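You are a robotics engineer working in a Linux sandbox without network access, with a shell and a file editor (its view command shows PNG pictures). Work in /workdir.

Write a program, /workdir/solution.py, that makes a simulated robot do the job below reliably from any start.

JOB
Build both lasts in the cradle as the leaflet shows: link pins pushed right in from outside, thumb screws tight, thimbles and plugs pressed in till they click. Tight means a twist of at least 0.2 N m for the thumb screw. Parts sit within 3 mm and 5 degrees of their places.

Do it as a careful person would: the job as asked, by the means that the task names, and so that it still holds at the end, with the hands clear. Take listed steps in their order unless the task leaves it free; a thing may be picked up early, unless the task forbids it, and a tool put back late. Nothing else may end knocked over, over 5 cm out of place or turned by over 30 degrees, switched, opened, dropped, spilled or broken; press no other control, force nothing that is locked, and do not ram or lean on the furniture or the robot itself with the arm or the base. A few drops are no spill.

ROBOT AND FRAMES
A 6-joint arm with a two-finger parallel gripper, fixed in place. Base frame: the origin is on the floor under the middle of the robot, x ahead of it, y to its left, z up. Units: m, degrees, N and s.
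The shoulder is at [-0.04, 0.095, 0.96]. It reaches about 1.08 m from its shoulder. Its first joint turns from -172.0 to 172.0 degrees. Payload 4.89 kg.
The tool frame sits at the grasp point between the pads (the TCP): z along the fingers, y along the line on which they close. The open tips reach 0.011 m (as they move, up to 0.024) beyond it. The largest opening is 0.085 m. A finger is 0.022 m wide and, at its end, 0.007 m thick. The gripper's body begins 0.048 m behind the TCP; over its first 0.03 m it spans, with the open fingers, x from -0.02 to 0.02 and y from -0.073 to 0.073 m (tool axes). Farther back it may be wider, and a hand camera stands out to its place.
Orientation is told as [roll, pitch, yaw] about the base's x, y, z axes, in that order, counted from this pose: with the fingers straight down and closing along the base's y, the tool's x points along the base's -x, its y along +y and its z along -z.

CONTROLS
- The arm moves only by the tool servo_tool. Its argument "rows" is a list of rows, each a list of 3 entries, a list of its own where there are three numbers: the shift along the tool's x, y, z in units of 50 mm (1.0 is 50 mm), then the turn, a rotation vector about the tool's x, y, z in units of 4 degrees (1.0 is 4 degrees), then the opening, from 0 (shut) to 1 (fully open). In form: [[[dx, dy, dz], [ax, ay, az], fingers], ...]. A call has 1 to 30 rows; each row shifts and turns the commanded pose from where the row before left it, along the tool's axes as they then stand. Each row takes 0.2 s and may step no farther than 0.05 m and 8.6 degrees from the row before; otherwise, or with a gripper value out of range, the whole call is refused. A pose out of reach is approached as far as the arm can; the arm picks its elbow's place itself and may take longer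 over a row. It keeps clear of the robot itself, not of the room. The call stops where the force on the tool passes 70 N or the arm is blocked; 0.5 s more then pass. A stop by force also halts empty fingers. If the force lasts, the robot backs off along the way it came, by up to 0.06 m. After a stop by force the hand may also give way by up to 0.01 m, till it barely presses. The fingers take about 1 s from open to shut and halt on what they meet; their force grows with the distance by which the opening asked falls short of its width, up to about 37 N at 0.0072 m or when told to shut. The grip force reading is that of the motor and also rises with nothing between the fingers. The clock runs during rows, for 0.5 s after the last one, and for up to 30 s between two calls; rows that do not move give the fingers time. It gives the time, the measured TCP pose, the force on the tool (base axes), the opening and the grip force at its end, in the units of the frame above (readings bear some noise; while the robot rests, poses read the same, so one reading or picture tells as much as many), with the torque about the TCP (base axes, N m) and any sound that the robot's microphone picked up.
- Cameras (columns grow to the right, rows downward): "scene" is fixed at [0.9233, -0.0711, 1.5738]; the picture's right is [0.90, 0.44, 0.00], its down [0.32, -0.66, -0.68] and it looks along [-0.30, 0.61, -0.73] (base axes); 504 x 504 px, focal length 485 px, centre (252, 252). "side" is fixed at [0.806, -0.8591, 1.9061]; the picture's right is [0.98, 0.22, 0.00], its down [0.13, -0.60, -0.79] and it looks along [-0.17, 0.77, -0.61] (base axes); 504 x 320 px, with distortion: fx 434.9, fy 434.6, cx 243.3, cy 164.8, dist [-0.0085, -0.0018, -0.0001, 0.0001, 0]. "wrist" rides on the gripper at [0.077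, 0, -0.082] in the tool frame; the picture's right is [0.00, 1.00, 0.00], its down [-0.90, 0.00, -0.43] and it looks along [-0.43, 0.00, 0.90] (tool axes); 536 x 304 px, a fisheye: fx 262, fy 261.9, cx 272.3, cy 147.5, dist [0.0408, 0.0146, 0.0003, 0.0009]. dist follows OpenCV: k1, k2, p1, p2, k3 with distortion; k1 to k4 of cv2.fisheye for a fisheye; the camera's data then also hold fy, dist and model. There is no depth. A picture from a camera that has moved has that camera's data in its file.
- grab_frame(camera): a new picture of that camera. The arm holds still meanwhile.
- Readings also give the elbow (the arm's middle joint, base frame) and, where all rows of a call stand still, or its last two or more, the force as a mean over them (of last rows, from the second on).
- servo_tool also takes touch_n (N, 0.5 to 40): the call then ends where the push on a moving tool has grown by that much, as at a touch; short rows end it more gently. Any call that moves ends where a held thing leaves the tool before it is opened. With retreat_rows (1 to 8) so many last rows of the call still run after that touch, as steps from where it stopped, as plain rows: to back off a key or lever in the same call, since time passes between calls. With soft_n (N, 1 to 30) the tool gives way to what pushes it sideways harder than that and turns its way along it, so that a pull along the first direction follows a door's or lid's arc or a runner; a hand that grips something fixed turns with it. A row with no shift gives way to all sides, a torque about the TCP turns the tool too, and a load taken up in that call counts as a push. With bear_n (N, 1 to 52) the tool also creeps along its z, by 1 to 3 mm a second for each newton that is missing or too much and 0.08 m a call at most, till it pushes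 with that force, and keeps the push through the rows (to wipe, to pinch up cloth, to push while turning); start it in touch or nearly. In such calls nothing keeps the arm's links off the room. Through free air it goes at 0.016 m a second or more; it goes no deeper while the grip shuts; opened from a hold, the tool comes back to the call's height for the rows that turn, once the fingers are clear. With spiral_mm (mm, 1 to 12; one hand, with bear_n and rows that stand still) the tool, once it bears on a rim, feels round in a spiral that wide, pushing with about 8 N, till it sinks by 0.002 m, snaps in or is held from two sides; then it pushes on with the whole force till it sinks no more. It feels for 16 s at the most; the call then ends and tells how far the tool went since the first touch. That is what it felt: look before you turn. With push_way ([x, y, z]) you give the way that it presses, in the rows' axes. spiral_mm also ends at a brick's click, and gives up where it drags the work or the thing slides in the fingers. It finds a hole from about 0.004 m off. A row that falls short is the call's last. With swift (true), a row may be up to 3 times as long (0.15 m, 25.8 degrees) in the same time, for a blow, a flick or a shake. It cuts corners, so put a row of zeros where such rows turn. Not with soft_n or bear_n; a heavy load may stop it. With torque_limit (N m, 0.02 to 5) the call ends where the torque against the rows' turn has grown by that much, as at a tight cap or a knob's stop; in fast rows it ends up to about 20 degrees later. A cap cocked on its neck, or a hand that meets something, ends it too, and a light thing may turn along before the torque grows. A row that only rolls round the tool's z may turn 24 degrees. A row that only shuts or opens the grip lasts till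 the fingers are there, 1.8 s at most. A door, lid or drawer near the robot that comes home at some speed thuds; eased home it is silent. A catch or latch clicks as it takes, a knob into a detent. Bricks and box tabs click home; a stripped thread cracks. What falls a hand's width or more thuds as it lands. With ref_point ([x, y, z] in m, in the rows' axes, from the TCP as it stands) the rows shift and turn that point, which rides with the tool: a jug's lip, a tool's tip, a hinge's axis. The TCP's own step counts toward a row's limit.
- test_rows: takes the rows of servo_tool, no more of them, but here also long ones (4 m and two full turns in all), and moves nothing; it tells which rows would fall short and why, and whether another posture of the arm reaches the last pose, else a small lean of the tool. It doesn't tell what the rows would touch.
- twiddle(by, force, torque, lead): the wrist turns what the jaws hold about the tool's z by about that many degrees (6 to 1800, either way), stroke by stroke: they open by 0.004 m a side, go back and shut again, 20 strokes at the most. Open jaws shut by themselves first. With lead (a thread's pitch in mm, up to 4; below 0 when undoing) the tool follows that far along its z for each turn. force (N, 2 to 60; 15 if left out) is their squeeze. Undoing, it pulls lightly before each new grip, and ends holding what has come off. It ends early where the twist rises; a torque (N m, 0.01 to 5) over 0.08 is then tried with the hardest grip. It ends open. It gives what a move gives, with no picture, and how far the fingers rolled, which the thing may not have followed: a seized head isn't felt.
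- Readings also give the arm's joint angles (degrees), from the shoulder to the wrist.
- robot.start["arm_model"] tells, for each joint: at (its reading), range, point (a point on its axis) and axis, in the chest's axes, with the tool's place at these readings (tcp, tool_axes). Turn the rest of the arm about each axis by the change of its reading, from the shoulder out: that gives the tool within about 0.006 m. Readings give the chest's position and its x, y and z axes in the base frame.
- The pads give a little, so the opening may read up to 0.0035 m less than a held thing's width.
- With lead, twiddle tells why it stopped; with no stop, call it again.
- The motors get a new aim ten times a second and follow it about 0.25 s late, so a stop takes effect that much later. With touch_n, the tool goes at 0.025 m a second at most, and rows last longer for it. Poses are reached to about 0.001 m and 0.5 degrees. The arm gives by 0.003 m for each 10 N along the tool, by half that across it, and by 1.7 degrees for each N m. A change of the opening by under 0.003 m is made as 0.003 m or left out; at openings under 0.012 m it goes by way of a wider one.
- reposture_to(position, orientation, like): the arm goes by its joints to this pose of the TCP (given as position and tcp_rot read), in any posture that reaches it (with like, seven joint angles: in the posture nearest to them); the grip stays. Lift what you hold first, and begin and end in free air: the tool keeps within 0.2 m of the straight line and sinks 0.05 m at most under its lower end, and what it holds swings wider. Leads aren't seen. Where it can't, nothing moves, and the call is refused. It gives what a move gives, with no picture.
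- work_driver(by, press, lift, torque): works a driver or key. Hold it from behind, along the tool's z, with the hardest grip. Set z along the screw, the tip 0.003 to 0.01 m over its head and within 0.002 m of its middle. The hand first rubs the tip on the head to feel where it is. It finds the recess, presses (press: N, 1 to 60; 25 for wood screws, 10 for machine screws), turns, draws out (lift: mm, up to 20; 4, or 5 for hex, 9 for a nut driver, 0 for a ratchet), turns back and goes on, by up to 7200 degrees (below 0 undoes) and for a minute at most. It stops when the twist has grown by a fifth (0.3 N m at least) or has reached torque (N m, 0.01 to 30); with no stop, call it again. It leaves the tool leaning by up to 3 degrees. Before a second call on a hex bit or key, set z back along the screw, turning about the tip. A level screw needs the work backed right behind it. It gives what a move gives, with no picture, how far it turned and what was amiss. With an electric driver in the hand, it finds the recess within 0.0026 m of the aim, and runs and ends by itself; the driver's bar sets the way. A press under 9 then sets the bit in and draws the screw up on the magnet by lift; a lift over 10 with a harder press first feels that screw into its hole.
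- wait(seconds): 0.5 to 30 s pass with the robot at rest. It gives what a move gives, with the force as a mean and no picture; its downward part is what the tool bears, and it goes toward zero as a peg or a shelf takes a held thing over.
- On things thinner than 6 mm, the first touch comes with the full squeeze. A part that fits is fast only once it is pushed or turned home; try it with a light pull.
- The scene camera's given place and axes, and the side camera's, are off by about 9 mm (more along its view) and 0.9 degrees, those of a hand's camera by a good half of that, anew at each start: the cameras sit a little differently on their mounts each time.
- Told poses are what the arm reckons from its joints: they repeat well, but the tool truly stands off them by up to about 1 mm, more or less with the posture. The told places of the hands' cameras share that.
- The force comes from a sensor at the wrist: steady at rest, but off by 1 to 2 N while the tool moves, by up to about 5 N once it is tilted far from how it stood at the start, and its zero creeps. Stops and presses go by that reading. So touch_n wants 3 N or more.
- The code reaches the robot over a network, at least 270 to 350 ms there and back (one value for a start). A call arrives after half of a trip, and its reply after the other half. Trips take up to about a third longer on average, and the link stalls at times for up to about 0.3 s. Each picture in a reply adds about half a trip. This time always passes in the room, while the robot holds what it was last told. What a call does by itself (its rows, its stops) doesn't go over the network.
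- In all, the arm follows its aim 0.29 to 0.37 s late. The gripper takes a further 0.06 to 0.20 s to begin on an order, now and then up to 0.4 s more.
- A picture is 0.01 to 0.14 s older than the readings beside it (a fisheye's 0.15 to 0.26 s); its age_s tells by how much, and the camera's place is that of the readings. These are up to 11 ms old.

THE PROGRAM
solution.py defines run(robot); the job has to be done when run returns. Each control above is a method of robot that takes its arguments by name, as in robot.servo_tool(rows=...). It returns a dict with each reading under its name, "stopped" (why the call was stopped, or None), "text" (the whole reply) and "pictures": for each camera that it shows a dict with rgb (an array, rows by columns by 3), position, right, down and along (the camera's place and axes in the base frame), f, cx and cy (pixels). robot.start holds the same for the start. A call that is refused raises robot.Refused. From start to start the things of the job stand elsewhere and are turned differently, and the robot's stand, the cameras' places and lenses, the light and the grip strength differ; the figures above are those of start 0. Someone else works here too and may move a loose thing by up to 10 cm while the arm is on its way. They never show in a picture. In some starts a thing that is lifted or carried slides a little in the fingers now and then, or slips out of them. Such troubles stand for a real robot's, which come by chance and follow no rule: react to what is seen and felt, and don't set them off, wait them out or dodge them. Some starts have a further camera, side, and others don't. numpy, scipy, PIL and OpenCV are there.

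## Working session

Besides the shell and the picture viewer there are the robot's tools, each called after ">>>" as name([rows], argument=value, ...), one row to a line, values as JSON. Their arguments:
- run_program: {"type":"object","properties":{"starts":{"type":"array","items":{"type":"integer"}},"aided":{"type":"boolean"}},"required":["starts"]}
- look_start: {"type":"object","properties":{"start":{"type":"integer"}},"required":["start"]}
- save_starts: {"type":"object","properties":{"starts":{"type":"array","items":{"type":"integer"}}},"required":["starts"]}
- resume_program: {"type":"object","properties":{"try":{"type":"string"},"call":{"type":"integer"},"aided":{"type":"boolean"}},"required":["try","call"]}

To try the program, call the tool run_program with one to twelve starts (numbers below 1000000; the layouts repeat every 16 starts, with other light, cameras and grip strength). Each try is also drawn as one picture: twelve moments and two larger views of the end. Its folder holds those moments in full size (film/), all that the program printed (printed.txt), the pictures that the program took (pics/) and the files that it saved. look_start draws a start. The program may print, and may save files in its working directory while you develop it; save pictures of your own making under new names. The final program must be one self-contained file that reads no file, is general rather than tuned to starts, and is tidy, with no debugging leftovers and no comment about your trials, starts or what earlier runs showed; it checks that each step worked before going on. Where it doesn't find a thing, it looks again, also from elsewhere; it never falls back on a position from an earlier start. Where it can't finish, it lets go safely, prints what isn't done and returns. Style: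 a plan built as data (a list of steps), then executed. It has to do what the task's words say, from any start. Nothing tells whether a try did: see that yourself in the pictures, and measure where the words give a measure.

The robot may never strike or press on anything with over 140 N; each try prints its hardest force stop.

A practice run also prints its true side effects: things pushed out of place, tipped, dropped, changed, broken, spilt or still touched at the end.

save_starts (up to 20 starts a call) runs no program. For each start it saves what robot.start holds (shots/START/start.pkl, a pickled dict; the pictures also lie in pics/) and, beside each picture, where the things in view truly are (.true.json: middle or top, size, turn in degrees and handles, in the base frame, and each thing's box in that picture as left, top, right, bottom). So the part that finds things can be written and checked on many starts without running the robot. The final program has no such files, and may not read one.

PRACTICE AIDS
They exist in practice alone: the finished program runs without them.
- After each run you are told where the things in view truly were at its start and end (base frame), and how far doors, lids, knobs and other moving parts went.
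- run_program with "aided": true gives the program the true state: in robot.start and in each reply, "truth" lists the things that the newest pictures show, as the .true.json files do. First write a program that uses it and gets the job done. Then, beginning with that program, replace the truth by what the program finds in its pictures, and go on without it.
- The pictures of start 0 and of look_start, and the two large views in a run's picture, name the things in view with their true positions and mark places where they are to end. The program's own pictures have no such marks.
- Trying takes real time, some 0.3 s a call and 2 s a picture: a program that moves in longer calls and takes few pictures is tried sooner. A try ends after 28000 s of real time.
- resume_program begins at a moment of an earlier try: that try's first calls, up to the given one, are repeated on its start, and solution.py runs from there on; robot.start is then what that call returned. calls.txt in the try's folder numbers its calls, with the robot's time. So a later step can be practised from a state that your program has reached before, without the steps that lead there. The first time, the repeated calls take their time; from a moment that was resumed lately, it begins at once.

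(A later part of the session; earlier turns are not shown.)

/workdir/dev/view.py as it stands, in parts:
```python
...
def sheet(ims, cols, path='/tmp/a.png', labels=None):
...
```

```bash
cd /workdir; cat src/e_bench.py src/f_handling.py
```

```text
# ---------------------------------------------------------------- the bench

WOODEN_PARTS = {"left forepart": 1, "right forepart": 1, "heel part": 2, "cone block": 2}
CLEAR_HEIGHT = 0.13       # over the bench: everything on it but the leaflet is lower
CLEAR_OF_LEAFLET = 0.07   # in the cradle's x: journeys keep to the robot's side of this
BODY = [((-42, 42), (-45, 45), (-200, -64)), ((-20, 20), (-30, 30), (-70, -48)), ((40, 106), (-22, 22), (-130, -72))]


@dataclass(eq=False)
class Thing:
    kind: str
    T: np.ndarray
    tray: "Thing" = None
    in_tray: np.ndarray = None
    built: bool = False
    side: int = 0

    @property
    def shape(self):
        return SHAPES[self.kind]

    @property
    def middle(self):
        return apply(self.T, self.shape.middle)

    @property
    def corners(self):
        return apply(self.T, self.shape.corners)


def pulled_in(T):
    """T, drawn towards the robot as far as the arm needs."""
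    while posture(T)[0] > 0.803:
        T = shifted(T, -0.005 * unit(T[:3, 3] * (1, 1, 0)))
    return T


def vantage(target, distance, yaw, pitch=10):
    """A frame of the tool in reach from which the camera looks at target."""
    for lean in np.arange(pitch, -31, -5):
        T = frame(yaw=yaw, pitch=lean) @ FINGERS_DOWN
        T[:3, 3] = target - T[:3, :3] @ (CAMERA_AT + distance * CAMERA_WAY)
        if in_reach(T):
            break
    return pulled_in(T)


class Bench:
    """Knows where the things are, and takes the hand about among them."""

    def __init__(self, hand):
        self.hand, self.things, self.cradle = hand, [], None
        self.held, self.in_hand = None, None

    @property
    def top(self):
        return self.cradle @ mm(z=-CRADLE_Z)

    def loose(self, kind):
        return [thing for thing in self.things if thing.kind == kind and not thing.built]

    def raised(self, T):
        """T, lifted till the fingers and their load pass over the things on the bench."""
        points = box((-11, 11), (-50, 50), (24,))
        if self.held:
            points = np.vstack([points, apply(self.in_hand, self.held.shape.corners)])
        return pulled_in(shifted(T, Z * max(0, BENCH_Z + CLEAR_HEIGHT - apply(T, points)[:, 2].min())))

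    def travel(self, goal, opening=None):
        """Goes up, across clear of the leaflet, and down to goal."""
        start, end = self.raised(self.hand.aim), self.raised(goal)
        way = [start, end, end, goal]
        if self.cradle is not None and norm(end[:2, 3] - start[:2, 3]) > 0.05:
            way[1:1] = [shifted(T, -self.cradle[:3, 0] * max(0, apply(inv(self.cradle), T[:3, 3])[0] - CLEAR_OF_LEAFLET))
                        for T in (start, end)]
        if not self.hand.go(start, *way, opening=opening):
            raise Trouble(f"the arm did not get to where it was sent ({self.hand.stopped})")

    def look_from(self, T):
        self.travel(T)
        return self.hand.look()

    def clear(self, T, opening, but=(), margin=2.5):
        """Whether the gripper at T touches neither the bench nor a thing."""
        points = apply(inv(T), np.vstack([apply(thing.T, thing.shape.skin) for thing in self.things if thing not in but])) / MM
        for ranges in finger_boxes(opening) + BODY:
            low, high = np.array(ranges).T
            if ((points > low - margin) & (points < high + margin)).all(1).any():
                return False
            if apply(T, box(*ranges))[:, 2].min() < self.top[2, 3] + MM:
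                return False
        return True

    # ---- finding things

    def find_cradle(self):
        """Finds the cradle and, by it, how the hand camera sits on its mount."""
        hand, fixed = self.hand, self.hand.robot.start["pictures"]
        guesses = [T for name in ("scene", "side") if name in fixed for _, T in cradle_candidates(View(fixed[name]))]
        guesses += [frame(yaw=swing) @ frame((0.7, 0, BENCH_Z)) for swing in (45, 15, 75, -15, -45, -75)]
        for guess in guesses:
            first = self.look_from(vantage(guess[:3, 3], 0.40, heading(guess), 15))
            found = [T for score, T in cradle_candidates(first) if score > 1.3]
            if not found:
                continue
            hand.white = hand.white * bench_white(first, found[0])
            views = [self.look_from(vantage(found[0][:3, 3], distance, heading(found[0]) + turn, pitch))
                     for turn, pitch, distance in ((0, -20, 0.3), (-45, 0, 0.26), (-90, 10, 0.26),
                                                   (45, 0, 0.26), (90, 10, 0.26), (115, 0, 0.26))]
            result = calibrate(views, found[0])
            if result.support > 0.75:
                hand.mount, self.cradle = nudge(result.values[:6]), result.T
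                self.things.append(Thing("cradle", self.cradle, built=True))
                return
        raise Trouble("the cradle was not found")

    def overview(self, turn=25):
        return [self.look_from(vantage(apply(self.cradle, (x, y, 0)), 0.38, heading(self.cradle) + yaw))
                for x, y, yaw in ((0, 0.3, turn), (0, 0.3, -turn), (-0.06, 0, 0), (0, -0.3, turn), (0, -0.3, -turn))]

    def find_parts(self, views):
        """Finds the wooden parts that are not built in yet. Tells whether all were seen."""
        kept = [thing for thing in self.things if thing.built or thing.kind not in WOODEN_PARTS]
        chart, found = Chart(self.top, 0.38, 0.6), []
        wanted = {kind: count - sum(thing.kind == kind for thing in kept) for kind, count in WOODEN_PARTS.items()}
        fits = [(result, kind) for kind in wanted if wanted[kind]
                for result in search(kind, views, chart, 12) if result.support > 0.5 and result.share > 0.9]
        for result, kind in sorted(fits, key=lambda pair: -pair[0].support):
            others = [thing for thing in found + kept if thing.kind in WOODEN_PARTS]
            if wanted[kind] and all(overlap(SHAPES[kind], result.T, thing.shape, thing.T) < 0.25 for thing in others):
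                found.append(Thing(kind, result.T))
                wanted[kind] -= 1
        self.things = kept + found
        return not any(wanted.values())

    def find_trays(self, views):
        """Finds both trays, each turned so that its plug and its screw are where they show."""
        def yellowness(T):
            spots = np.array([apply(T @ U, (0, 0, 0)) for kind, U in IN_TRAY if kind in ("plug", "thumb screw")])
            return np.mean([has_colour(view.sample(uv), YELLOW)[k] for view in views for uv in [view.project(spots)]
                            for k in np.flatnonzero(view.shows(uv))] or [0])

        trays = []
        for result in search("tray", views, Chart(self.top, 0.38, 0.6), 6):
            T = max((result.T @ frame(yaw=turn) for turn in (0, 90, 180, 270)), key=yellowness)
            if result.support > 0.5 and yellowness(T) > 0.6 and all(norm(T[:3, 3] - t.T[:3, 3]) > 0.1 for t in trays):
                trays.append(Thing("tray", T))
        if len(trays) >= 2:
            for tray in trays[:2]:
                self.things += [tray] + [Thing(kind, tray.T @ U, tray, U) for kind, U in IN_TRAY]
        return len(trays) >= 2

    def survey(self):
        """Finds what is loose on the bench, looking from other sides while something is missing."""
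        for turn in (25, 55, 80):
            views = self.overview(turn)
            if self.find_parts(views) & (bool(self.loose("tray")) or self.find_trays(views)):
                return
        raise Trouble("not all parts were found")


# ---------------------------------------------------------------- taking and placing

@dataclass(frozen=True)
class Handling:
    """How a kind of thing is held and brought to its seat, in mm."""
    hold: tuple         # x and z of the finger tips in the thing's frame
    width: float        # between the pads
    opening: float      # of the fingers on their way in and out
    tip: tuple          # the point that has to find its place
    lead: float         # how far before its seat the thing may first touch
    aside: float = 0    # how far it keeps along x from its neighbour until then
    short: float = 0    # how far before its seat it is let go
    way: tuple = (0, 0, -1)
    turns: tuple = (0,)  # about its z, that leave it as it was


ROUND = (0, 30, -30, 60, -60, 90, -90, 135, -135, 180)
HANDLING = {
    "left forepart": Handling((66, 4), 82, 85, (70, 0, 0), 24),
    "right forepart": Handling((66, 4), 82, 85, (70, 0, 0), 24),
    "heel part": Handling((-55, 31), 54, 72, (-50, 0, 0), 24, aside=-2.5),
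    "cone block": Handling((38, 8), 41, 62, (40, 0, 0), 21, aside=2.5),
    "link plate": Handling((0, -14), 6, 20, (0, 0, -44), 32, turns=(0, 180)),
    "link pin": Handling((-1.5, -8), 13.5, 24, (61, 0, 0), 52, way=(1, 0, 0)),
    "thumb screw": Handling((0, -10), 26, 40, (0, 0, -57), 25, short=5.5, turns=ROUND),
    "thimble": Handling((0, -9), 21, 35, (0, 0, -36), 34, short=7, turns=ROUND),
    "plug": Handling((0, -6), 16, 30, (0, 0, -22), 15, short=4, turns=ROUND),
}
# Where to try next, in mm across the way in, when a thing stops short.
PROBES = [(0, 0), (1, 0), (-1, 0), (0, 1), (0, -1), (1, 1), (-1, -1), (1, -1), (-1, 1), (2, 0), (-2, 0), (0, 2), (0, -2)]
HOVER = 0.1


def from_above(x, z, width, yaw=0, pitch=0):
    """The tool's frame with the lowest corner of its finger tips at x and z, in mm."""
    corner = 11 * abs(math.sin(math.radians(pitch)))
    return mm(x, 0, z + corner, yaw=yaw, pitch=pitch) @ FINGERS_DOWN @ frame((0, 0, -tip_reach(width * MM)))


def exact_grips(kind):
    """Frames of the tool in a thing's that are fit for building it in, the best first."""
    how = HANDLING[kind]
    x, z = how.hold
    return [from_above(x, z + up, how.width, 0, pitch)
            for pitch in (0, -8, 8, -16) for up in ((0, 7) if kind in WOODEN_PARTS else (0,))]


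def rough_grips(kind):
    """Further grips, good enough to bring a wooden part to a handier spot."""
    how = HANDLING[kind]
    x, z = how.hold
    slim = kind == "cone block"
    ways = [(abs(pitch) + 1.5 * abs(skew) + abs(along) + up, from_above(x + along, z + up, how.width, turn + skew, pitch))
            for turn in (0, 180) for pitch in range(-45, 46, 9) for up in (0, 7)
            for skew in ((0, 10, -10, 20, -20) if slim else (0,)) for along in ((0, -12, -24, 12) if slim else (0,))]
    return [grip for _, grip in sorted(ways, key=lambda way: way[0])]


class Handler(Bench):
    """Takes things up, carries them and puts them in."""

    def __init__(self, hand):
        super().__init__(hand)
        self.seen_in_hand = None

    @property
    def load(self):
        """The frame of the held thing."""
        return self.hand.pose @ self.in_hand

    def can_grip(self, thing, T, grip):
        tool = T @ grip
        return (in_reach(tool) and in_reach(shifted(tool, 0.05 * Z))
                and self.clear(tool, HANDLING[thing.kind].opening * MM, but=[thing]))

    def direct_grip(self, thing, T, seat):
        """A turn of the thing's frame and a grip with which it can go straight from T to its seat, or None."""
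        for grip in exact_grips(thing.kind):
            for turn in HANDLING[thing.kind].turns:
                if self.can_grip(thing, T @ frame(yaw=turn), grip) and in_reach(shifted(seat @ grip, 0.05 * Z)):
                    return turn, grip
        return None

    def free_spots(self, thing):
        """Frames on the bench beside the cradle where a thing would stand clear of the others, the nearest first."""
        others = np.vstack([apply(other.T, other.shape.skin[::3]) for other in self.things if other is not thing])[:, :2]
        places = [apply(self.top, (x, y * side, 0))
                  for x in np.arange(-0.12, 0.11, 0.02) for y in np.arange(0.18, 0.41, 0.02) for side in (LEFT, RIGHT)]
        middle = thing.shape.middle * (1, 1, 0)
        room = norm(np.ptp(thing.shape.corners, axis=0)[:2]) / 2 + 0.012
        for place in sorted(places, key=lambda place: norm(place - thing.middle)):
            if np.linalg.norm(others - place[:2], axis=1).min() > room:
                for yaw in (0, 45, -45, 90, -90):
                    yield frame(place, heading(self.cradle) + yaw) @ frame(-middle)

    def detour(self, thing, seat):
        """A grip and a spot on the bench by way of which a thing can get to its seat."""
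        grips = (grip for grip in rough_grips(thing.kind) if self.can_grip(thing, thing.T, grip))
        for grip in itertools.islice(grips, 8):
            for spot in self.free_spots(thing):
                if self.can_grip(thing, spot, grip) and self.direct_grip(thing, spot, seat):
                    return grip, spot
        raise Trouble(f"the {thing.kind} can't be gripped where it lies")

    def inspect(self, thing):
        """Goes over a thing and measures where it lies."""
        how = HANDLING[thing.kind]
        tool = thing.T @ from_above(*how.hold, how.width)
        if abs(posture(tool)[1]) > 160:
            tool = tool @ frame(yaw=180)
        self.travel(pulled_in(shifted(tool, HOVER * Z)), how.opening * MM)
        view = self.hand.look()
        if thing.tray:
            result = locate(thing.tray.shape, thing.tray.T, [view], (5, 5, 0, 0, 0, 3), 5)
            thing.tray.T = result.T
            for content in self.things:
                if content.tray is thing.tray:
                    content.T = thing.tray.T @ content.in_tray
        else:
            result = locate(thing.shape, thing.T, [view])
            thing.T = result.T
        if result.support < 0.6:
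            raise Trouble(f"the {thing.kind} is not where it was")

    def take(self, thing, grip):
        hand, how = self.hand, HANDLING[thing.kind]
        tool = thing.T @ grip
        above = pulled_in(shifted(tool, HOVER * Z))
        if norm(offset(hand.aim, above)[3:]) > 10:
            self.travel(above)
        if not hand.go(above, shifted(tool, 0.045 * Z), tool, step=0.005, touch_n=6):
            raise Trouble(f"the fingers met something on their way to the {thing.kind}")
        hand.grip(0)
        if abs(hand.opening / MM - how.width) > (8 if thing.kind in WOODEN_PARTS else 2.5):
            hand.grip(how.opening * MM)
            raise Trouble(f"the fingers did not close on the {thing.kind}")
        self.in_hand = self.centred(thing, inv(hand.pose) @ thing.T)
        self.held, self.width, thing.tray = thing, hand.opening, None
        view = hand.look()
        if thing.kind in WOODEN_PARTS:
            self.in_hand = inv(hand.pose) @ locate(thing.shape, thing.T, [view], (2, 2, 0, 0, 0, 0.3), 6).T
            self.seen_in_hand = inv(hand.pose) @ locate(thing.shape, self.load, [view], (8, 3, 8, 3, 8, 3), 6).T
        hand.shift(0.025 * Z, step=0.008)
        self.check_hold()

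    @staticmethod
    def centred(thing, T):
        """The frame T of a piece of hardware in the tool's, once the pads have squared it up."""
        if thing.kind in WOODEN_PARTS:
            return T
        y = Y * np.sign(T[1, 1])
        x = unit(T[:3, 0] - y * (T[:3, 0] @ y))
        U = frame(T[:3, 3] * (1, 0, 1))
        U[:3, :3] = np.array([x, y, np.cross(x, y)]).T
        return U

    def check_hold(self):
        if self.hand.opening < self.width - 4 * MM:
            kind, self.held = self.held.kind, None
            raise Trouble(f"the {kind} slipped out of the fingers")

    def watch_load(self, view):
        """Follows the held thing if it has slid in the fingers."""
        self.check_hold()
        if self.held.kind in WOODEN_PARTS:
            before = self.hand.pose @ self.seen_in_hand
            result = locate(self.held.shape, before, [view], (8, 3, 8, 3, 8, 3), 16)
            if result.support > 0.5 and np.abs(result.values).max() > 1.3:
                seen = inv(self.hand.pose) @ result.T
                self.in_hand, self.seen_in_hand = seen @ inv(self.seen_in_hand) @ self.in_hand, seen

    def line_up(self, T, way):
        """Brings the held thing to T, its tip as true across the way in as the arm can."""
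        hand, tip = self.hand, np.array(HANDLING[self.held.kind].tip) * MM
        hand.go(T @ inv(self.in_hand), step=0.01)
        for _ in range(2):
            miss = apply(T, tip) - apply(self.load, tip)
            miss -= way * (miss @ way)
            if np.abs(miss).max() < 0.5 * MM:
                break
            hand.shift(miss)

    def put_in(self, seat):
        """Slides the held thing into its seat, feeling about for it if it stops short."""
        hand, how = self.hand, HANDLING[self.held.kind]
        way, tip, out = seat[:3, :3] @ how.way, np.array(how.tip) * MM, how.lead
        first = Z if how.way[0] else seat[:3, 1]
        if how.aside and not hand.go(shifted(seat @ mm(how.aside), -way * out * MM) @ inv(self.in_hand), step=0.005, touch_n=5):
            raise Trouble(f"the {self.held.kind} met something on its way down")
        for a, b in PROBES:
            self.line_up(shifted(seat, (a * first + b * np.cross(way, first) - out * way) * MM), way)
            hand.shift(way * (out - how.short + 2.5) * MM, step=0.0015, touch_n=5)
            self.watch_load(hand.look())
            left = (apply(seat, tip) - apply(self.load, tip)) @ way / MM
            if left < how.short + 2.5:
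                return
            out = min(how.lead, left + 3)
            hand.shift(-way * max(out - left, 2) * MM, step=0.003)
        raise Trouble(f"the {self.held.kind} does not go in")

    def let_go(self, T):
        thing, self.held = self.held, None
        thing.T = T
        self.hand.grip(HANDLING[thing.kind].opening * MM)
        self.hand.go(self.raised(self.hand.aim))

    def set_down(self, spot):
        hand = self.hand
        self.travel(shifted(spot, 0.03 * Z) @ inv(self.in_hand))
        self.watch_load(hand.look())
        hand.go(shifted(spot, 0.012 * Z) @ inv(self.in_hand), step=0.005, touch_n=5)
        hand.shift(-0.018 * Z, step=0.0015, touch_n=5)
        self.let_go(spot)

    def fetch(self, kind, side, seat):
        """Takes up the loose thing of a kind that lies farthest to one side, gripped so that it can go to seat."""
        if not self.loose(kind):
            raise Trouble(f"no {kind} is left")
        thing = max(self.loose(kind), key=lambda thing: side * thing.middle @ self.cradle[:3, 1])
        for _ in range(3):
            self.inspect(thing)
            choice = self.direct_grip(thing, thing.T, seat)
            if choice:
                thing.T = thing.T @ frame(yaw=choice[0])
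                return self.take(thing, choice[1])
            if kind not in WOODEN_PARTS:
                break
            grip, spot = self.detour(thing, seat)
            self.take(thing, grip)
            self.set_down(spot)
        raise Trouble(f"the {kind} can't be gripped where it lies")
```

```bash
cd /workdir; cat src/g_job.py src/h_run.py; for f in spy.py trace.py slides.py x1.py; do echo "#### $f"; cat $f 2>/dev/null || cat dev/$f; done; cat lg.sh; cat dev/lib.py dev/sh.py
```

```text
# ---------------------------------------------------------------- the job

FOREPART = {LEFT: "left forepart", RIGHT: "right forepart"}
TWIST = 0.35


class Builder(Handler):
    """The steps of the leaflet."""

    def part(self, kind, side):
        kind = FOREPART[side] if kind == "forepart" else kind
        return next((thing for thing in self.things if thing.built and thing.side == side and thing.kind == kind), None)

    def nominal(self, side):
        return self.cradle @ mm(JOINT_X, side * LAST_Y)

    def joint(self, side):
        """The frame in the middle of the link plate's slot."""
        rear, front = apply(self.part("heel part", side).T, (-0.029, 0, 0)), apply(self.part("forepart", side).T, (0.029, 0, 0))
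        return frame((rear + front) / 2, math.degrees(math.atan2(*(front - rear)[1::-1])))

    def seat(self, kind, side, host):
        """Where a thing belongs, going by the parts that are in."""
        if host is None:
            return self.nominal(side) @ mm(-0.5)
        base = self.joint(side) if host == "joint" else self.part(host, side).T
        if kind == "heel part":
            return self.nominal(side) @ mm(offset(self.nominal(side), base)[0] - 0.5)
        if kind == "link pin":
            x, y = (PIN_X, 40.5) if host == "forepart" else (-PIN_X, 39.5)
            return base @ mm(x, side * y, PIN_Z, yaw=-90 * side)
        return base @ {"link plate": mm(z=66), "cone block": mm(CONE_X, 0, SHELF_Z), "thumb screw": mm(SCREW_X, 0, 101),
                       "thimble": mm(THIMBLE_X, 0, 101), "plug": mm(PLUG_X, side * PLUG_Y, 51)}[kind]

    def measure(self, side, view):
        """Refines the frames of a last's forepart and heel part."""
        covers = [thing.corners for thing in self.things
                  if thing.built and thing.kind in ("cone block", "link plate", "link pin", "thumb screw", "thimble", "plug")]
        if self.held:
            covers.append(apply(self.load, self.held.shape.corners))
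        view = view.without(covers)
        for part in filter(None, (self.part("forepart", side), self.part("heel part", side))):
            result = locate(part.shape, part.T, [view], (2, 2, 0, 0, 0, 1.5), 5)
            if result.count > 20 and result.support > 0.4:
                part.T = result.T

    def look_at_last(self, side):
        target = self.nominal(side) @ mm(10, 0, SHELF_Z)
        self.travel(vantage(target[:3, 3], 0.17, heading(target), 15), 0.06)
        self.measure(side, self.hand.look())

    def build_in(self, kind, side, host=None):
        how = HANDLING[kind]
        self.fetch(kind, side, self.seat(kind, side, host))
        seat = self.seat(kind, side, host)
        before = 52 if how.aside else how.lead + 6
        self.travel(seat @ mm(how.aside) @ frame(-np.array(how.way) * before * MM) @ inv(self.in_hand))
        view = self.hand.look()
        self.watch_load(view)
        if kind in ("thumb screw", "thimble", "plug"):
            self.measure(side, view)
            seat = self.seat(kind, side, host)
        self.hand.clicks = 0
        self.put_in(seat)
        thing = self.held
        self.let_go(seat)
        thing.built, thing.side = True, side
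        if kind in WOODEN_PARTS:
            self.look_at_last(side)

    def square_up(self, side):
        """Straightens a last, which the pins have pushed aside, by pinching it at its joint."""
        hand = self.hand
        self.look_at_last(side)
        ahead = offset(self.nominal(side), self.joint(side))[0]
        tool = self.nominal(side) @ from_above(ahead, 44, 47)
        self.travel(shifted(tool, 0.03 * Z), 0.062)
        if not hand.go(tool, step=0.003, touch_n=5):
            raise Trouble("the fingers met something beside the joint")
        hand.grip(0.044)
        if abs(ahead) > 0.7:
            hand.shift(-ahead * MM * self.cradle[:3, 0], step=0.0005, touch_n=10)
        hand.grip(0.062)
        hand.go(self.raised(hand.aim))
        self.look_at_last(side)

    def tighten(self, side):
        hand, screw = self.hand, self.part("thumb screw", side)
        rolled = 0
        while rolled < 2400:
            down = min(rolled / 360 * THREAD_PITCH, 5)
            hand.go(screw.T @ from_above(0, 5 - down - 10, 26), opening=0.038, step=0.005)
            rolled += hand.twiddle(600, TWIST)
            if hand.stopped:
                break
        if not hand.stopped or rolled < 1000:
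            raise Trouble("the thumb screw does not take")

    def press(self, kind, side):
        hand, thing = self.hand, self.part(kind, side)
        top = thing.T @ from_above(0, 0, 0)
        hand.go(shifted(top, 0.03 * Z), step=0.01)
        hand.grip(0)
        for push in (28, 40):
            if not hand.clicks:
                hand.go(shifted(top, 0.004 * Z), step=0.002, touch_n=push)
                hand.shift(-0.019 * Z, step=0.001, touch_n=push)
                hand.go(shifted(top, 0.015 * Z), step=0.01)
        if not hand.clicks:
            raise Trouble(f"the {kind} did not click")


def make_plan():
    both = (LEFT, RIGHT)
    plan = [(Builder.find_cradle,), (Builder.survey,)]
    plan += [(Builder.build_in, FOREPART[side], side) for side in both]
    for side in both:
        plan += [(Builder.build_in, "heel part", side, "forepart"), (Builder.square_up, side)]
    plan += [(Builder.build_in, "link plate", side, "joint") for side in both]
    for side in both:
        plan += [(Builder.build_in, "link pin", side, host) for host in ("forepart", "heel part")]
        plan += [(Builder.square_up, side)]
    plan += [(Builder.build_in, "cone block", side, "joint") for side in both]
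    for side in both:
        plan += [(Builder.build_in, "thumb screw", side, "forepart"), (Builder.tighten, side)]
    for kind, host in (("plug", "forepart"), ("thimble", "heel part")):
        for side in both:
            plan += [(Builder.build_in, kind, side, host), (Builder.press, kind, side)]
    return plan


def run(robot):
    builder = Builder(Hand(robot))
    carry_out(builder, make_plan())


def carry_out(builder, plan):
    for done, (action, *details) in enumerate(plan):
        for attempt in range(3):
            try:
                action(builder, *details)
                break
            except Trouble as trouble:
                print(trouble)
                if builder.held or attempt == 2 or details[0] not in WOODEN_PARTS:
                    raise
                builder.survey()
#### spy.py
# ---------------------------------------------------------------- DEV HARNESS
import pickle, time, traceback
np.set_printoptions(precision=2, suppress=True, linewidth=200)
_log = None
def log(*a):
    global _log
    if _log is None: _log = open('log.txt', 'w')
    print(*a, file=_log, flush=True)
class Spy:
    def __init__(s, robot, first=0, verbose=True):
        s.r = robot; s.start = robot.start; s.Refused = robot.Refused; s.n = first; s.pics = []; s.verbose = verbose; s.truth = robot.start.get('truth'); s.tag = ''
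        s.last = robot.start
    def __getattr__(s, name):
        f = getattr(s.r, name)
        def call(**kw):
            rep = f(**kw); s.n += 1
            if rep.get('truth'): s.truth = rep['truth']
            if name == 'grab_frame':
                d = dict(rep['pictures'][kw['camera']]); d.update(n=s.n, camera=kw['camera'], tag=s.tag, truth=rep.get('truth'), tcp=s.last['position'], tcp_rot=s.last['tcp_rot'], opening=s.last['opening'])
                s.pics.append(d)
                if s.verbose: log(f'   [{s.n}] picture {len(s.pics)-1}')
            elif name != 'test_rows':
                s.last = rep
                if s.verbose:
                    opts = {k: (np.round(v, 2).tolist() if not isinstance(v, bool) else v) for k, v in kw.items() if k != 'rows'}
                    extra = ' / '.join(l for l in rep['text'].splitlines() if l and l.split(':')[0] not in ('time_s','position','tcp_rot','force','moment','opening','grip_force','joint angles','elbow','chest position','chest axes',"joints allow a turn about the tool's z of"))
                    log(f"   [{s.n}] {rep['time_s']:.0f}s {name[:5]} {len(kw.get('rows', []))} {opts or ''} p={np.round(np.array(rep['position'])*1000,1).tolist()} r={rep['tcp_rot']} F={rep['force']} M={rep['moment']} o={rep['opening']*1000:.1f} g={rep['grip_force']} {extra}")
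            return rep
        return call
    def save(s):
        pickle.dump(s.pics, open('pics.pkl', 'wb'))
#### trace.py
# ---- tracing
import sys
NAMES = {'thimble':'steel thimble','plug':'size plug'}
CUR = {}
def _kind(shape): return next((k for k, s in SHAPES.items() if s is shape), '?')
def _truth_of(kind, middle):
    c = [t for t in (CUR['spy'].truth or []) if t['name'] == NAMES.get(kind, kind)]
    return min(c, key=lambda t: norm(np.array(t['centre'])-middle)) if c else None
_locate = locate
def locate(shape, T, views, *a, **k):
    r = _locate(shape, T, views, *a, **k)
    who = sys._getframe(1).f_code.co_name
    if who not in ('search',):
        b = CUR['b']; t = _truth_of(_kind(shape), apply(r.T, shape.middle))
        err = '' if t is None else 'err %s %.1f' % (((apply(r.T, shape.middle)-t['centre']) @ r.T[:3,:3]*1000).round(1), wrap(heading(r.T)-t['yaw']))
        log(f'  fit {who} {_kind(shape)} v={r.values.round(1)} s={r.support:.2f} n={r.count} e={r.error:.2f} at {offset(b.cradle, r.T)[[0,1,5]].round(1)} {err}')
    return r
_look = Hand.look
def look(self):
    v = _look(self); b = CUR['b']; d = CUR['spy'].pics[-1]
    d['who'] = sys._getframe(1).f_code.co_name
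    if b.held:
        d['held'] = b.held.kind; d['in_hand'] = b.in_hand
        m = apply(b.load, b.held.shape.middle); t = _truth_of(b.held.kind, m)
        if t: 
            e = (t['centre']-m) @ self.pose[:3,:3]*1000
            log(f"  HELD {b.held.kind} [{CUR['spy'].n}] truth-belief in tool {e.round(1)} tilt {t['tilt']}" + (' SLID' if norm(e) > 2.5 else ''))
    return v
Hand.look = look
_line_up = Handler.line_up
def line_up(self, T, way):
    _line_up(self, T, way); tip = np.array(HANDLING[self.held.kind].tip)*MM
    log('  lined', offset(T @ frame(tip), self.load @ frame(tip)).round(1))
Handler.line_up = line_up
_let_go = Handler.let_go
def let_go(self, T, *a, **k):
    log('  letgo', self.held.kind, offset(T, self.load).round(1)); _let_go(self, T, *a, **k)
Handler.let_go = let_go
_Trouble_init = Trouble.__init__
def _init(self, *a): log('TROUBLE', *a); _Trouble_init(self, *a)
Trouble.__init__ = _init
def snap(b, index):
    ix = lambda t: None if t is None else b.things.index(t)
    things = [{k: (('ref', ix(v)) if isinstance(v, Thing) else v) for k, v in vars(t).items()} for t in b.things]
    own = {k: (('ref', ix(v)) if isinstance(v, Thing) else v) for k, v in vars(b).items() if k not in ('hand', 'things')}
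    hand = {k: v for k, v in vars(b.hand).items() if k in ('white', 'mount', 'aim', 'asked', 'clicks')}
    pickle.dump(dict(index=index, things=things, own=own, hand=hand, white=b.hand.white, mount=b.hand.mount, cradle=b.cradle), open(f"state_{CUR['spy'].n}.pkl", 'wb'))
def restore(b, path):
    s = pickle.load(open(path, 'rb'))
    b.things = [Thing(d['kind'], d['T']) for d in s['things']]
    de = lambda v: b.things[v[1]] if isinstance(v, tuple) and len(v) == 2 and isinstance(v[0], str) and v[0] == 'ref' else v
    for t, d in zip(b.things, s['things']): vars(t).update({k: de(v) for k, v in d.items()})
    vars(b).update({k: de(v) for k, v in s['own'].items()}); vars(b.hand).update(s['hand'])
    return s['index']
def report(b):
    for t in CUR['spy'].truth or []:
        p = apply(inv(b.cradle), t['centre'])*1000
        if abs(p[0]) < 150 and abs(p[1]) < 130: log('  TRUTH', t['name'], p.round(1), 'yaw', round(wrap(t['yaw']-heading(b.cradle))), 'tilt', t['tilt'])
def run(robot):
    first = RESUME[1] if RESUME else 0
    spy = Spy(robot, first); b = Builder(Hand(spy)); CUR.update(spy=spy, b=b)
    plan = make_plan(); start = restore(b, f'/workdir/runs/{RESUME[0]}/state_{first}.pkl') if RESUME else 0
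    def traced(i, step):
        def action(b, *d):
            log(f"== STEP {i} [{spy.n}] {step[0].__name__} {d}"); snap(b, i); spy.save(); return step[0](b, *d)
        action.__name__ = step[0].__name__
        return (action,) + tuple(step[1:])
    try:
        carry_out(b, [traced(i, s) for i, s in enumerate(plan)][start:STOP])
        if AFTER: AFTER(b)
        if b.cradle is not None and STOP is None:
            b.look_from(vantage(apply(b.cradle, (0, 0, 0.03)), 0.28, heading(b.cradle), 15)); log('== END'); report(b)
    except Exception: log(traceback.format_exc()); print(traceback.format_exc()[-300:])
    finally: spy.save()
RESUME = STOP = AFTER = None
#### slides.py
# aided: follow slides by truth, and log them
_note = Hand.note
def note(self, reply):
    _note(self, reply); b = CUR.get('b')
    if b is None or not b.held or not reply.get('truth'): return
    m = apply(b.load, b.held.shape.middle); t = _truth_of(b.held.kind, m)
    if t:
        e = (t['centre']-m) @ self.pose[:3,:3]*1000
        if norm(e) > 2.2: log(f"  OFF {b.held.kind} [{CUR['spy'].n}] in tool {e.round(1)} tilt {t['tilt']} yaw {wrap(t['yaw']-heading(b.load)):.0f} z {t['foot_top_z']} o={self.opening*1000:.1f}")
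Hand.note = note
_watch = Handler.watch_load
def watch_load(self, view):
    _watch(self, view)
    if self.held.kind not in WOODEN_PARTS:
        m = apply(self.load, self.held.shape.middle); t = _truth_of(self.held.kind, m)
        if t and 1.8 < norm(t['centre']-m)*1000 < 15:
            log('  CHEAT', self.held.kind); self.in_hand = inv(self.hand.pose) @ shifted(self.load, t['centre']-m)
Handler.watch_load = watch_load
#### x1.py
RESUME=('018_start0',133); STOP=9
def AFTER(b):
    h=b.hand; side=-1
    def trial(seat,off,out,way,spiral,bear,back):
        how=HANDLING[b.held.kind]; tip=np.array(how.tip)*MM
        T=seat@frame(tip)@nudge(off)@frame(-tip)
        b.line_up(shifted(T,-way*out*MM),way)
        h.shift(way*(out+1)*MM,step=0.0015,touch_n=5)
        left=lambda: (apply(seat,tip)-apply(b.load,tip))@way/MM
        log('TRY',off,'left',round(left(),1))
        if left()>8:
            h.aim=h.pose
            h.go(rest=3,bear_n=bear,spiral_mm=spiral,push_way=(way@h.pose[:3,:3]).tolist())
            log('SPIRAL left',round(left(),1),offset(seat@frame(tip),b.load@frame(tip)).round(1))
        if back: h.shift(-way*(out-left())*MM,step=0.004)
        for t in CUR['spy'].truth:
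            if t['name'] in('right forepart','heel part') and apply(inv(b.cradle),t['centre'])[1]<0: log('   T',t['name'],(apply(inv(b.cradle),t['centre'])*1000).round(1),t['yaw'],t['tilt'])
    seat=b.seat('link plate',side,'joint'); b.fetch('link plate',side,seat)
    b.travel(shifted(seat,0.038*Z)@inv(b.in_hand))
    for off in ((0,0,0,0,0,0),(1.5,0,0,0,0,0),(-2.5,0,0,0,0,0),(0,1.5,0,0,0,0),(2,-1.5,0,0,0,0),(1,1,0,0,3,0),(-1,-1,0,0,-3,0)):
        trial(seat,off,33,-Z,4,8,True)
    trial(seat,(0,0,0,0,0,0),33,-Z,4,8,False)
    t=b.held; b.let_go(seat); t.built,t.side=True,side
    b.look_at_last(side)
    seat=b.seat('link pin',side,'forepart'); b.fetch('link pin',side,seat); way=seat[:3,0]
    b.travel(shifted(seat,-way*0.058)@inv(b.in_hand))
    for off in ((0,2,0,0,0,0),(0,0,-3,0,0,0),(0,1,-4,0,3,0),(0,-1,2,0,-3,0),(0,0,0,0,3,0)):
        trial(seat,off,54,way,6,6,True)
    h.look()
#!/bin/bash
# lg.sh run_dir from_pattern : compact log
sed -n "/$2/,\$p" /workdir/runs/$1/log.txt | grep -v "\] picture" | sed 's/mean force: \[[^]]*\]//; s/ servo / /; s/the force on the tool changed by as much as was asked; the commanded pose now lies where it stopped/TOUCH/; s/the force on the tool changed by as much as was asked; the commanded pose now lies on[^/]*/TOUCH2/; s/ M=\[[^]]*\]//; s/stopped in row/row/; s/, /,/g; s/  */ /g' | cut -c1-${3:-230}
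import glob as _g
exec(compile(''.join(open(f).read() for f in sorted(_g.glob('/workdir/src/[a-z]_*.py'))),'/workdir/dev/_all.py','exec'))
open('/workdir/dev/_all.py','w').write(''.join(open(f).read() for f in sorted(_g.glob('/workdir/src/[a-z]_*.py'))))
import pickle, time, glob
from view import *
np.set_printoptions(precision=2,suppress=True,linewidth=200)
def draw(view,items,k=3,box=None,gain=1.0):
    im=np.ascontiguousarray(np.clip(zoom(view.rgb*gain,k),0,255).astype(np.uint8))
    for shape,T in items:
        eye=apply(inv(T),view.T[:3,3])
        for c,col in ((shape.outline(eye),(255,0,0)),(shape.rims(eye),(255,255,0))):
            if len(c[0]):
                uv=view.project(apply(T,c[0]))
                for p,ok in zip(uv,view.shows(uv)): cv2.circle(im,tuple(np.round((p+.5)*k-.5).astype(int)),1,col if ok else (0,0,255),-1)
    return im if box is None else im[int(box[1]*k):int(box[3]*k),int(box[0]*k):int(box[2]*k)]
def mkview(d, white=(1,1,1), mount=np.eye(4), margin=1.5):
    r=d['tcp_rot']; T=frame(d['tcp'],r[2],r[1],r[0])@FINGERS_DOWN; v=View({**d,'position':apply(T,CAMERA_AT)},white,mount); v.tool=T
    if margin is None: return v
    v=v.without(apply(v.tool,box(*r)) for r in finger_boxes(d['opening'],margin))
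    return v
def pose_of(kind,T): return np.r_[apply(T,SHAPES[kind].middle)*1000,heading(T)]
def pics(run): return pickle.load(open(f'/workdir/runs/{run}/pics.pkl','rb'))
def state(run,n=None):
    fs=sorted(glob.glob(f'/workdir/runs/{run}/state_*.pkl'),key=lambda f:int(f.split('_')[-1][:-4]))
    return pickle.load(open(fs[-1] if n is None else f'/workdir/runs/{run}/state_{n}.pkl','rb'))
exec(open('/workdir/dev/lib.py').read())
import sys
# sh.py run idx... [-z k] [-b x0 y0 x1 y1] [-c cols]
a=sys.argv[1:]; k=1; box_=None; cols=3
if '-z' in a: i=a.index('-z'); k=float(a[i+1]); del a[i:i+2]
if '-c' in a: i=a.index('-c'); cols=int(a[i+1]); del a[i:i+2]
if '-b' in a: i=a.index('-b'); box_=list(map(int,a[i+1:i+5])); del a[i:i+5]
P=pics(a[0]); byn={d['n']:d for d in P}
D=[P[int(x)] if int(x)<0 else byn[int(x)] for x in a[1:]]
sheet([zoom(d['rgb'],k,box_) for d in D],cols,labels=[d['n'] for d in D])
```

View /workdir/start0/pics/000_scene.png

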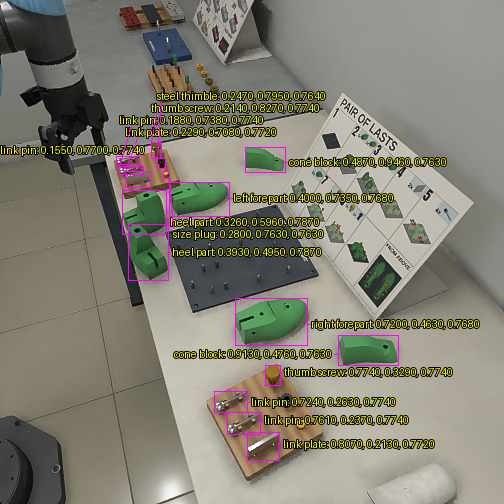

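```bash
cd /workdir; ls runs; ls runs/018_start6 runs/018_start6/film; cat dev/view.py; for s in 6 8 10; do echo "#### $s"; ./lg.sh 018_start$s "== STEP 0" 260 | tail -12; done
```

```text
002_start0
003_start0
004_start0
005_start6
006_start6
007_start6
008_start0
008_start1
008_start2
008_start3
008_start4
008_start5
008_start6
008_start7
009_start1
009_start4
010_start1
010_start4
011_start1
012_start1
013_start1
014_start1
015_start1
016_start1
017_start0
017_start11
017_start12
017_start2
017_start6
017_start9
018_start0
018_start10
018_start12
018_start13
018_start2
018_start3
018_start4
018_start5
018_start6
018_start7
018_start8
018_start9
019_start0
runs/018_start6:
calls.txt
film
film.png
log.txt
pics
pics.pkl
printed.txt
solution.py
state_0.pkl
state_106.pkl
state_14.pkl
state_24.pkl
state_41.pkl
state_56.pkl
state_72.pkl
state_81.pkl

runs/018_start6/film:
00_0s.png
01_19s.png
02_33s.png
03_53s.png
04_83s.png
05_101s.png
06_121s.png
07_147s.png
08_178s.png
09_218s.png
10_245s.png
11_281s.png
import numpy as np, cv2
from PIL import Image
def sheet(ims, cols, path='/tmp/a.png', labels=None):
    h=max(i.shape[0] for i in ims); w=max(i.shape[1] for i in ims)
    rows=(len(ims)+cols-1)//cols
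    W=np.zeros((h*rows,w*cols,3),np.uint8)
    for k,i in enumerate(ims):
        if i.ndim==2: i=np.dstack([i]*3)
        i=np.ascontiguousarray(np.clip(i,0,255).astype(np.uint8))
        if labels is not None: cv2.putText(i,str(labels[k]),(3,14),0,0.5,(255,0,255),1)
        W[(k//cols)*h:(k//cols)*h+i.shape[0],(k%cols)*w:(k%cols)*w+i.shape[1]]=i
    Image.fromarray(W).save(path)
def zoom(im,s,box=None):
    if box is not None: im=im[box[1]:box[3],box[0]:box[2]]
    return cv2.resize(im,None,fx=s,fy=s,interpolation=cv2.INTER_CUBIC)
#### 6
 action(builder,*details)
 ~~~~~~^^^^^^^^^^^^^^^^^^^
 File "solution.py",line 1339,in action
 log(f"== STEP {i} [{spy.n}] {step[0].__name__} {d}"); snap(b,i); spy.save(); return step[0](b,*d)
 ~~~~~~~^^^^^^^
 File "solution.py",line 1153,in build_in
 self.travel(seat @ mm(how.aside) @ frame(-np.array(how.way) * before * MM) @ inv(self.in_hand))
 ~~~~~~~~~~~^^^^^^^^^^^^^^^^^^^^^^^^^^^^^^^^^^^^^^^^^^^^^^^^^^^^^^^^^^^^^^^^^^^^^^^^^^^^^^^^^^^^
 File "solution.py",line 779,in travel
 raise Trouble(f"the arm did not get to where it was sent ({self.hand.stopped})")
<run_path>.Trouble: the arm did not get to where it was sent (row 5: the held thing left the tool; the commanded pose is now the measured one)

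#### 8
 action(builder,*details)
 ~~~~~~^^^^^^^^^^^^^^^^^^^
 File "solution.py",line 1339,in action
 log(f"== STEP {i} [{spy.n}] {step[0].__name__} {d}"); snap(b,i); spy.save(); return step[0](b,*d)
 ~~~~~~~^^^^^^^
 File "solution.py",line 1153,in build_in
 self.travel(seat @ mm(how.aside) @ frame(-np.array(how.way) * before * MM) @ inv(self.in_hand))
 ~~~~~~~~~~~^^^^^^^^^^^^^^^^^^^^^^^^^^^^^^^^^^^^^^^^^^^^^^^^^^^^^^^^^^^^^^^^^^^^^^^^^^^^^^^^^^^^
 File "solution.py",line 779,in travel
 raise Trouble(f"the arm did not get to where it was sent ({self.hand.stopped})")
<run_path>.Trouble: the arm did not get to where it was sent (row 17: the held thing left the tool; the commanded pose is now the measured one)

#### 10
 action(builder,*details)
 ~~~~~~^^^^^^^^^^^^^^^^^^^
 File "solution.py",line 1339,in action
 log(f"== STEP {i} [{spy.n}] {step[0].__name__} {d}"); snap(b,i); spy.save(); return step[0](b,*d)
 ~~~~~~~^^^^^^^
 File "solution.py",line 1153,in build_in
 self.travel(seat @ mm(how.aside) @ frame(-np.array(how.way) * before * MM) @ inv(self.in_hand))
 ~~~~~~~~~~~^^^^^^^^^^^^^^^^^^^^^^^^^^^^^^^^^^^^^^^^^^^^^^^^^^^^^^^^^^^^^^^^^^^^^^^^^^^^^^^^^^^^
 File "solution.py",line 779,in travel
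 raise Trouble(f"the arm did not get to where it was sent ({self.hand.stopped})")
<run_path>.Trouble: the arm did not get to where it was sent (row 20: the held thing left the tool; the commanded pose is now the measured one)
```

```bash
cd /workdir; for s in 6 8 10; do echo "#### $s"; ./lg.sh 018_start$s "== STEP 0" 300 | grep -B9 -A1 "held thing left" | head -12; cat runs/018_start$s/printed.txt | head -5; done; cd dev; python - <<'E'
from view import *
import glob
ims=[np.array(Image.open(sorted(glob.glob(f'/workdir/runs/018_start{s}/film/*.png'))[-1]).convert('RGB')) for s in (6,8,10)]
print([i.shape for i in ims]); sheet(ims,3)
E
```

```text
#### 6
== STEP 6 [106] build_in ('heel part',-1,'forepart')
 [107] 267s 15 p=[504.7,408.2,891.7] r=[0.1,0.0,44.2] F=[0.2,-0.2,-0.1] o=72.9 g=0.1 
 fit inspect heel part v=[0.2 0.1 0. 0. 0. 0.1] s=0.97 n=214 e=0.24 at [ 19.2 -192.6 -0.4] err [ 0.7 -0.5 0.6] -0.5
 [109] 274s 24 {'touch_n': 6} p=[505.1,409.2,791.6] r=[0.1,0.0,44.2] F=[0.2,0.1,0.7] o=72.9 g=0.1 
 [110] 276s 1 p=[505.1,409.3,791.8] r=[0.1,0.0,44.2] F=[0.4,0.2,0.8] o=53.6 g=25.8 
 HELD heel part [111] truth-belief in tool [ 1.4 -0.2 0.6] tilt 0
 fit take heel part v=[-0.2 -0.2 0. 0. 0. 0. ] s=0.87 n=94 e=0.46 at [ 19. -192.8 -0.4] err [1.1 0. 0.6] 0.5
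 fit take heel part v=[-1. 0.1 -0.6 -0.1 -1.8 0.3] s=0.89 n=99 e=0.40 at [ 19.5 -192.6 -0.2] err [0.2 0.1 0. ] 0.8
 [112] 279s 6 p=[505.0,409.3,816.4] r=[0.1,0.0,44.2] F=[0.4,-0.4,-2.7] o=53.6 g=25.1 
 [113] 281s 15 p=[505.1,409.3,921.7] r=[-0.1,0.0,44.2] F=[0.0,0.2,-0.8] o=26.0 g=1.2 row 5: the held thing left the tool; the commanded pose is now the measured one
 OFF heel part [113] in tool [-67.3 -42.7 130.6] tilt 0 yaw 29 z [0.74,0.835] o=26.0
TROUBLE the arm did not get to where it was sent (row 5: the held thing left the tool; the commanded pose is now the measured one)
the fingers did not close on the heel part
the arm did not get to where it was sent (stopped in row 5: the held thing left the tool; the commanded pose is now the measured one)
^^^^^^^^^^^^^^^^^^
  File "solution.py", line 779, in travel
    raise Trouble(f"the arm did not get to where it was sent ({self.hand.stopped})")
#### 8
 [130] 304s 1 p=[509.6,559.3,824.7] r=[-0.2,-0.1,44.8] F=[0.1,0.3,0.3] o=19.8 g=0.0 
 [131] 306s 4 p=[509.9,559.7,893.7] r=[-0.2,-0.1,44.8] F=[0.2,0.2,-0.5] o=19.8 g=0.0 
== STEP 9 [131] build_in ('link plate',-1,'joint')
 [132] 311s 19 p=[773.4,143.4,904.2] r=[0.0,0.3,40.9] F=[-0.3,0.3,0.0] o=19.8 g=0.1 
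 fit inspect tray v=[ 0.8 -0.1 0. 0. 0. -0.1] s=0.94 n=119 e=0.18 at [ -99.8 -374.5 -4.4] 
 [134] 317s 24 {'touch_n': 6} p=[773.7,143.4,804.2] r=[0.0,0.3,40.9] F=[0.2,0.5,0.6] o=19.8 g=0.0 
 [135] 319s 1 p=[773.7,143.4,804.2] r=[0.0,0.3,40.4] F=[0.4,0.3,0.2] o=6.1 g=39.8 
 HELD link plate [136] truth-belief in tool [1.1 0.1 0.5] tilt 0
 [137] 321s 6 p=[773.5,143.6,828.7] r=[0.0,0.3,40.4] F=[0.5,-0.2,-1.6] o=6.1 g=40.0 
 [138] 325s 20 p=[593.6,474.8,917.2] r=[-0.1,0.3,45.0] F=[0.4,0.3,-0.3] o=0.0 g=32.6 heard: thud / row 17: the held thing left the tool; the commanded pose is now the measured one
 OFF link plate [138] in tool [ 21.2 -41.6 111.6] tilt 90 yaw -85 z [0.748,0.8] o=0.0
TROUBLE the arm did not get to where it was sent (row 17: the held thing left the tool; the commanded pose is now the measured one)
the right forepart is not where it was
the arm did not get to where it was sent (stopped in row 17: the held thing left the tool; the commanded pose is now the measured one)
^^^^^^^^^^^^^^^^^
  File "solution.py", line 779, in travel
    raise Trouble(f"the arm did not get to where it was sent ({self.hand.stopped})")
#### 10
 [87] 202s 30 p=[630.0,314.2,891.1] r=[0.0,-0.2,-133.0] F=[0.4,-0.4,0.8] o=72.0 g=0.1 
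 [88] 203s 1 p=[630.0,314.2,891.2] r=[0.0,-0.2,-133.0] F=[0.5,-0.1,0.7] o=72.0 g=0.0 
 fit inspect heel part v=[-0.4 -0.5 0. 0. 0. 0.1] s=0.97 n=203 e=0.24 at [-169.6 -200. -178.1] err [ 0.2 -1.4 -0.1] 0.0
 [90] 209s 24 {'touch_n': 6} p=[629.8,315.1,791.0] r=[0.0,-0.2,-133.0] F=[-0.5,-0.8,0.7] o=72.0 g=0.0 
 [91] 212s 1 p=[629.9,315.1,791.2] r=[0.0,-0.2,-133.0] F=[-0.7,-0.9,0.8] o=53.5 g=41.9 
 HELD heel part [92] truth-belief in tool [ 0.2 1.4 -0.1] tilt 0
 fit take heel part v=[-0.1 -0.1 0. 0. 0. 0.1] s=0.81 n=127 e=0.52 at [-169.5 -200. -178. ] err [ 0.2 -1.4 -0.1] 0.1
 fit take heel part v=[-0.3 -0. -0.3 -0. -0.7 0. ] s=0.82 n=131 e=0.49 at [-169.7 -200. -178. ] err [-0.2 -1.4 -0.3] 0.2
 [93] 214s 6 p=[629.5,314.9,815.9] r=[0.0,-0.1,-133.0] F=[0.0,-0.2,-2.6] o=53.5 g=41.6 
 [94] 219s 30 p=[580.5,389.9,922.0] r=[0.0,-0.2,-19.4] F=[0.0,-0.3,-0.1] o=12.0 g=1.6 heard: thud / row 20: the held thing left the tool; the commanded pose is now the measured one
 OFF heel part [94] in tool [-117.8 -79. 144.2] tilt 117 yaw -138 z [0.727,0.821] o=12.0
TROUBLE the arm did not get to where it was sent (row 20: the held thing left the tool; the commanded pose is now the measured one)
the arm did not get to where it was sent (stopped in row 20: the held thing left the tool; the commanded pose is now the measured one)
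^^^^^^^^^^^^^^^^^
  File "solution.py", line 779, in travel
    raise Trouble(f"the arm did not get to where it was sent ({self.hand.stopped})")
<run_path>.Trouble: the arm did not get to where it was sent (stopped in row 20: the held thing left the tool; the commanded pose is now the measured one)
[(400, 640, 3), (400, 640, 3), (400, 640, 3)]
```

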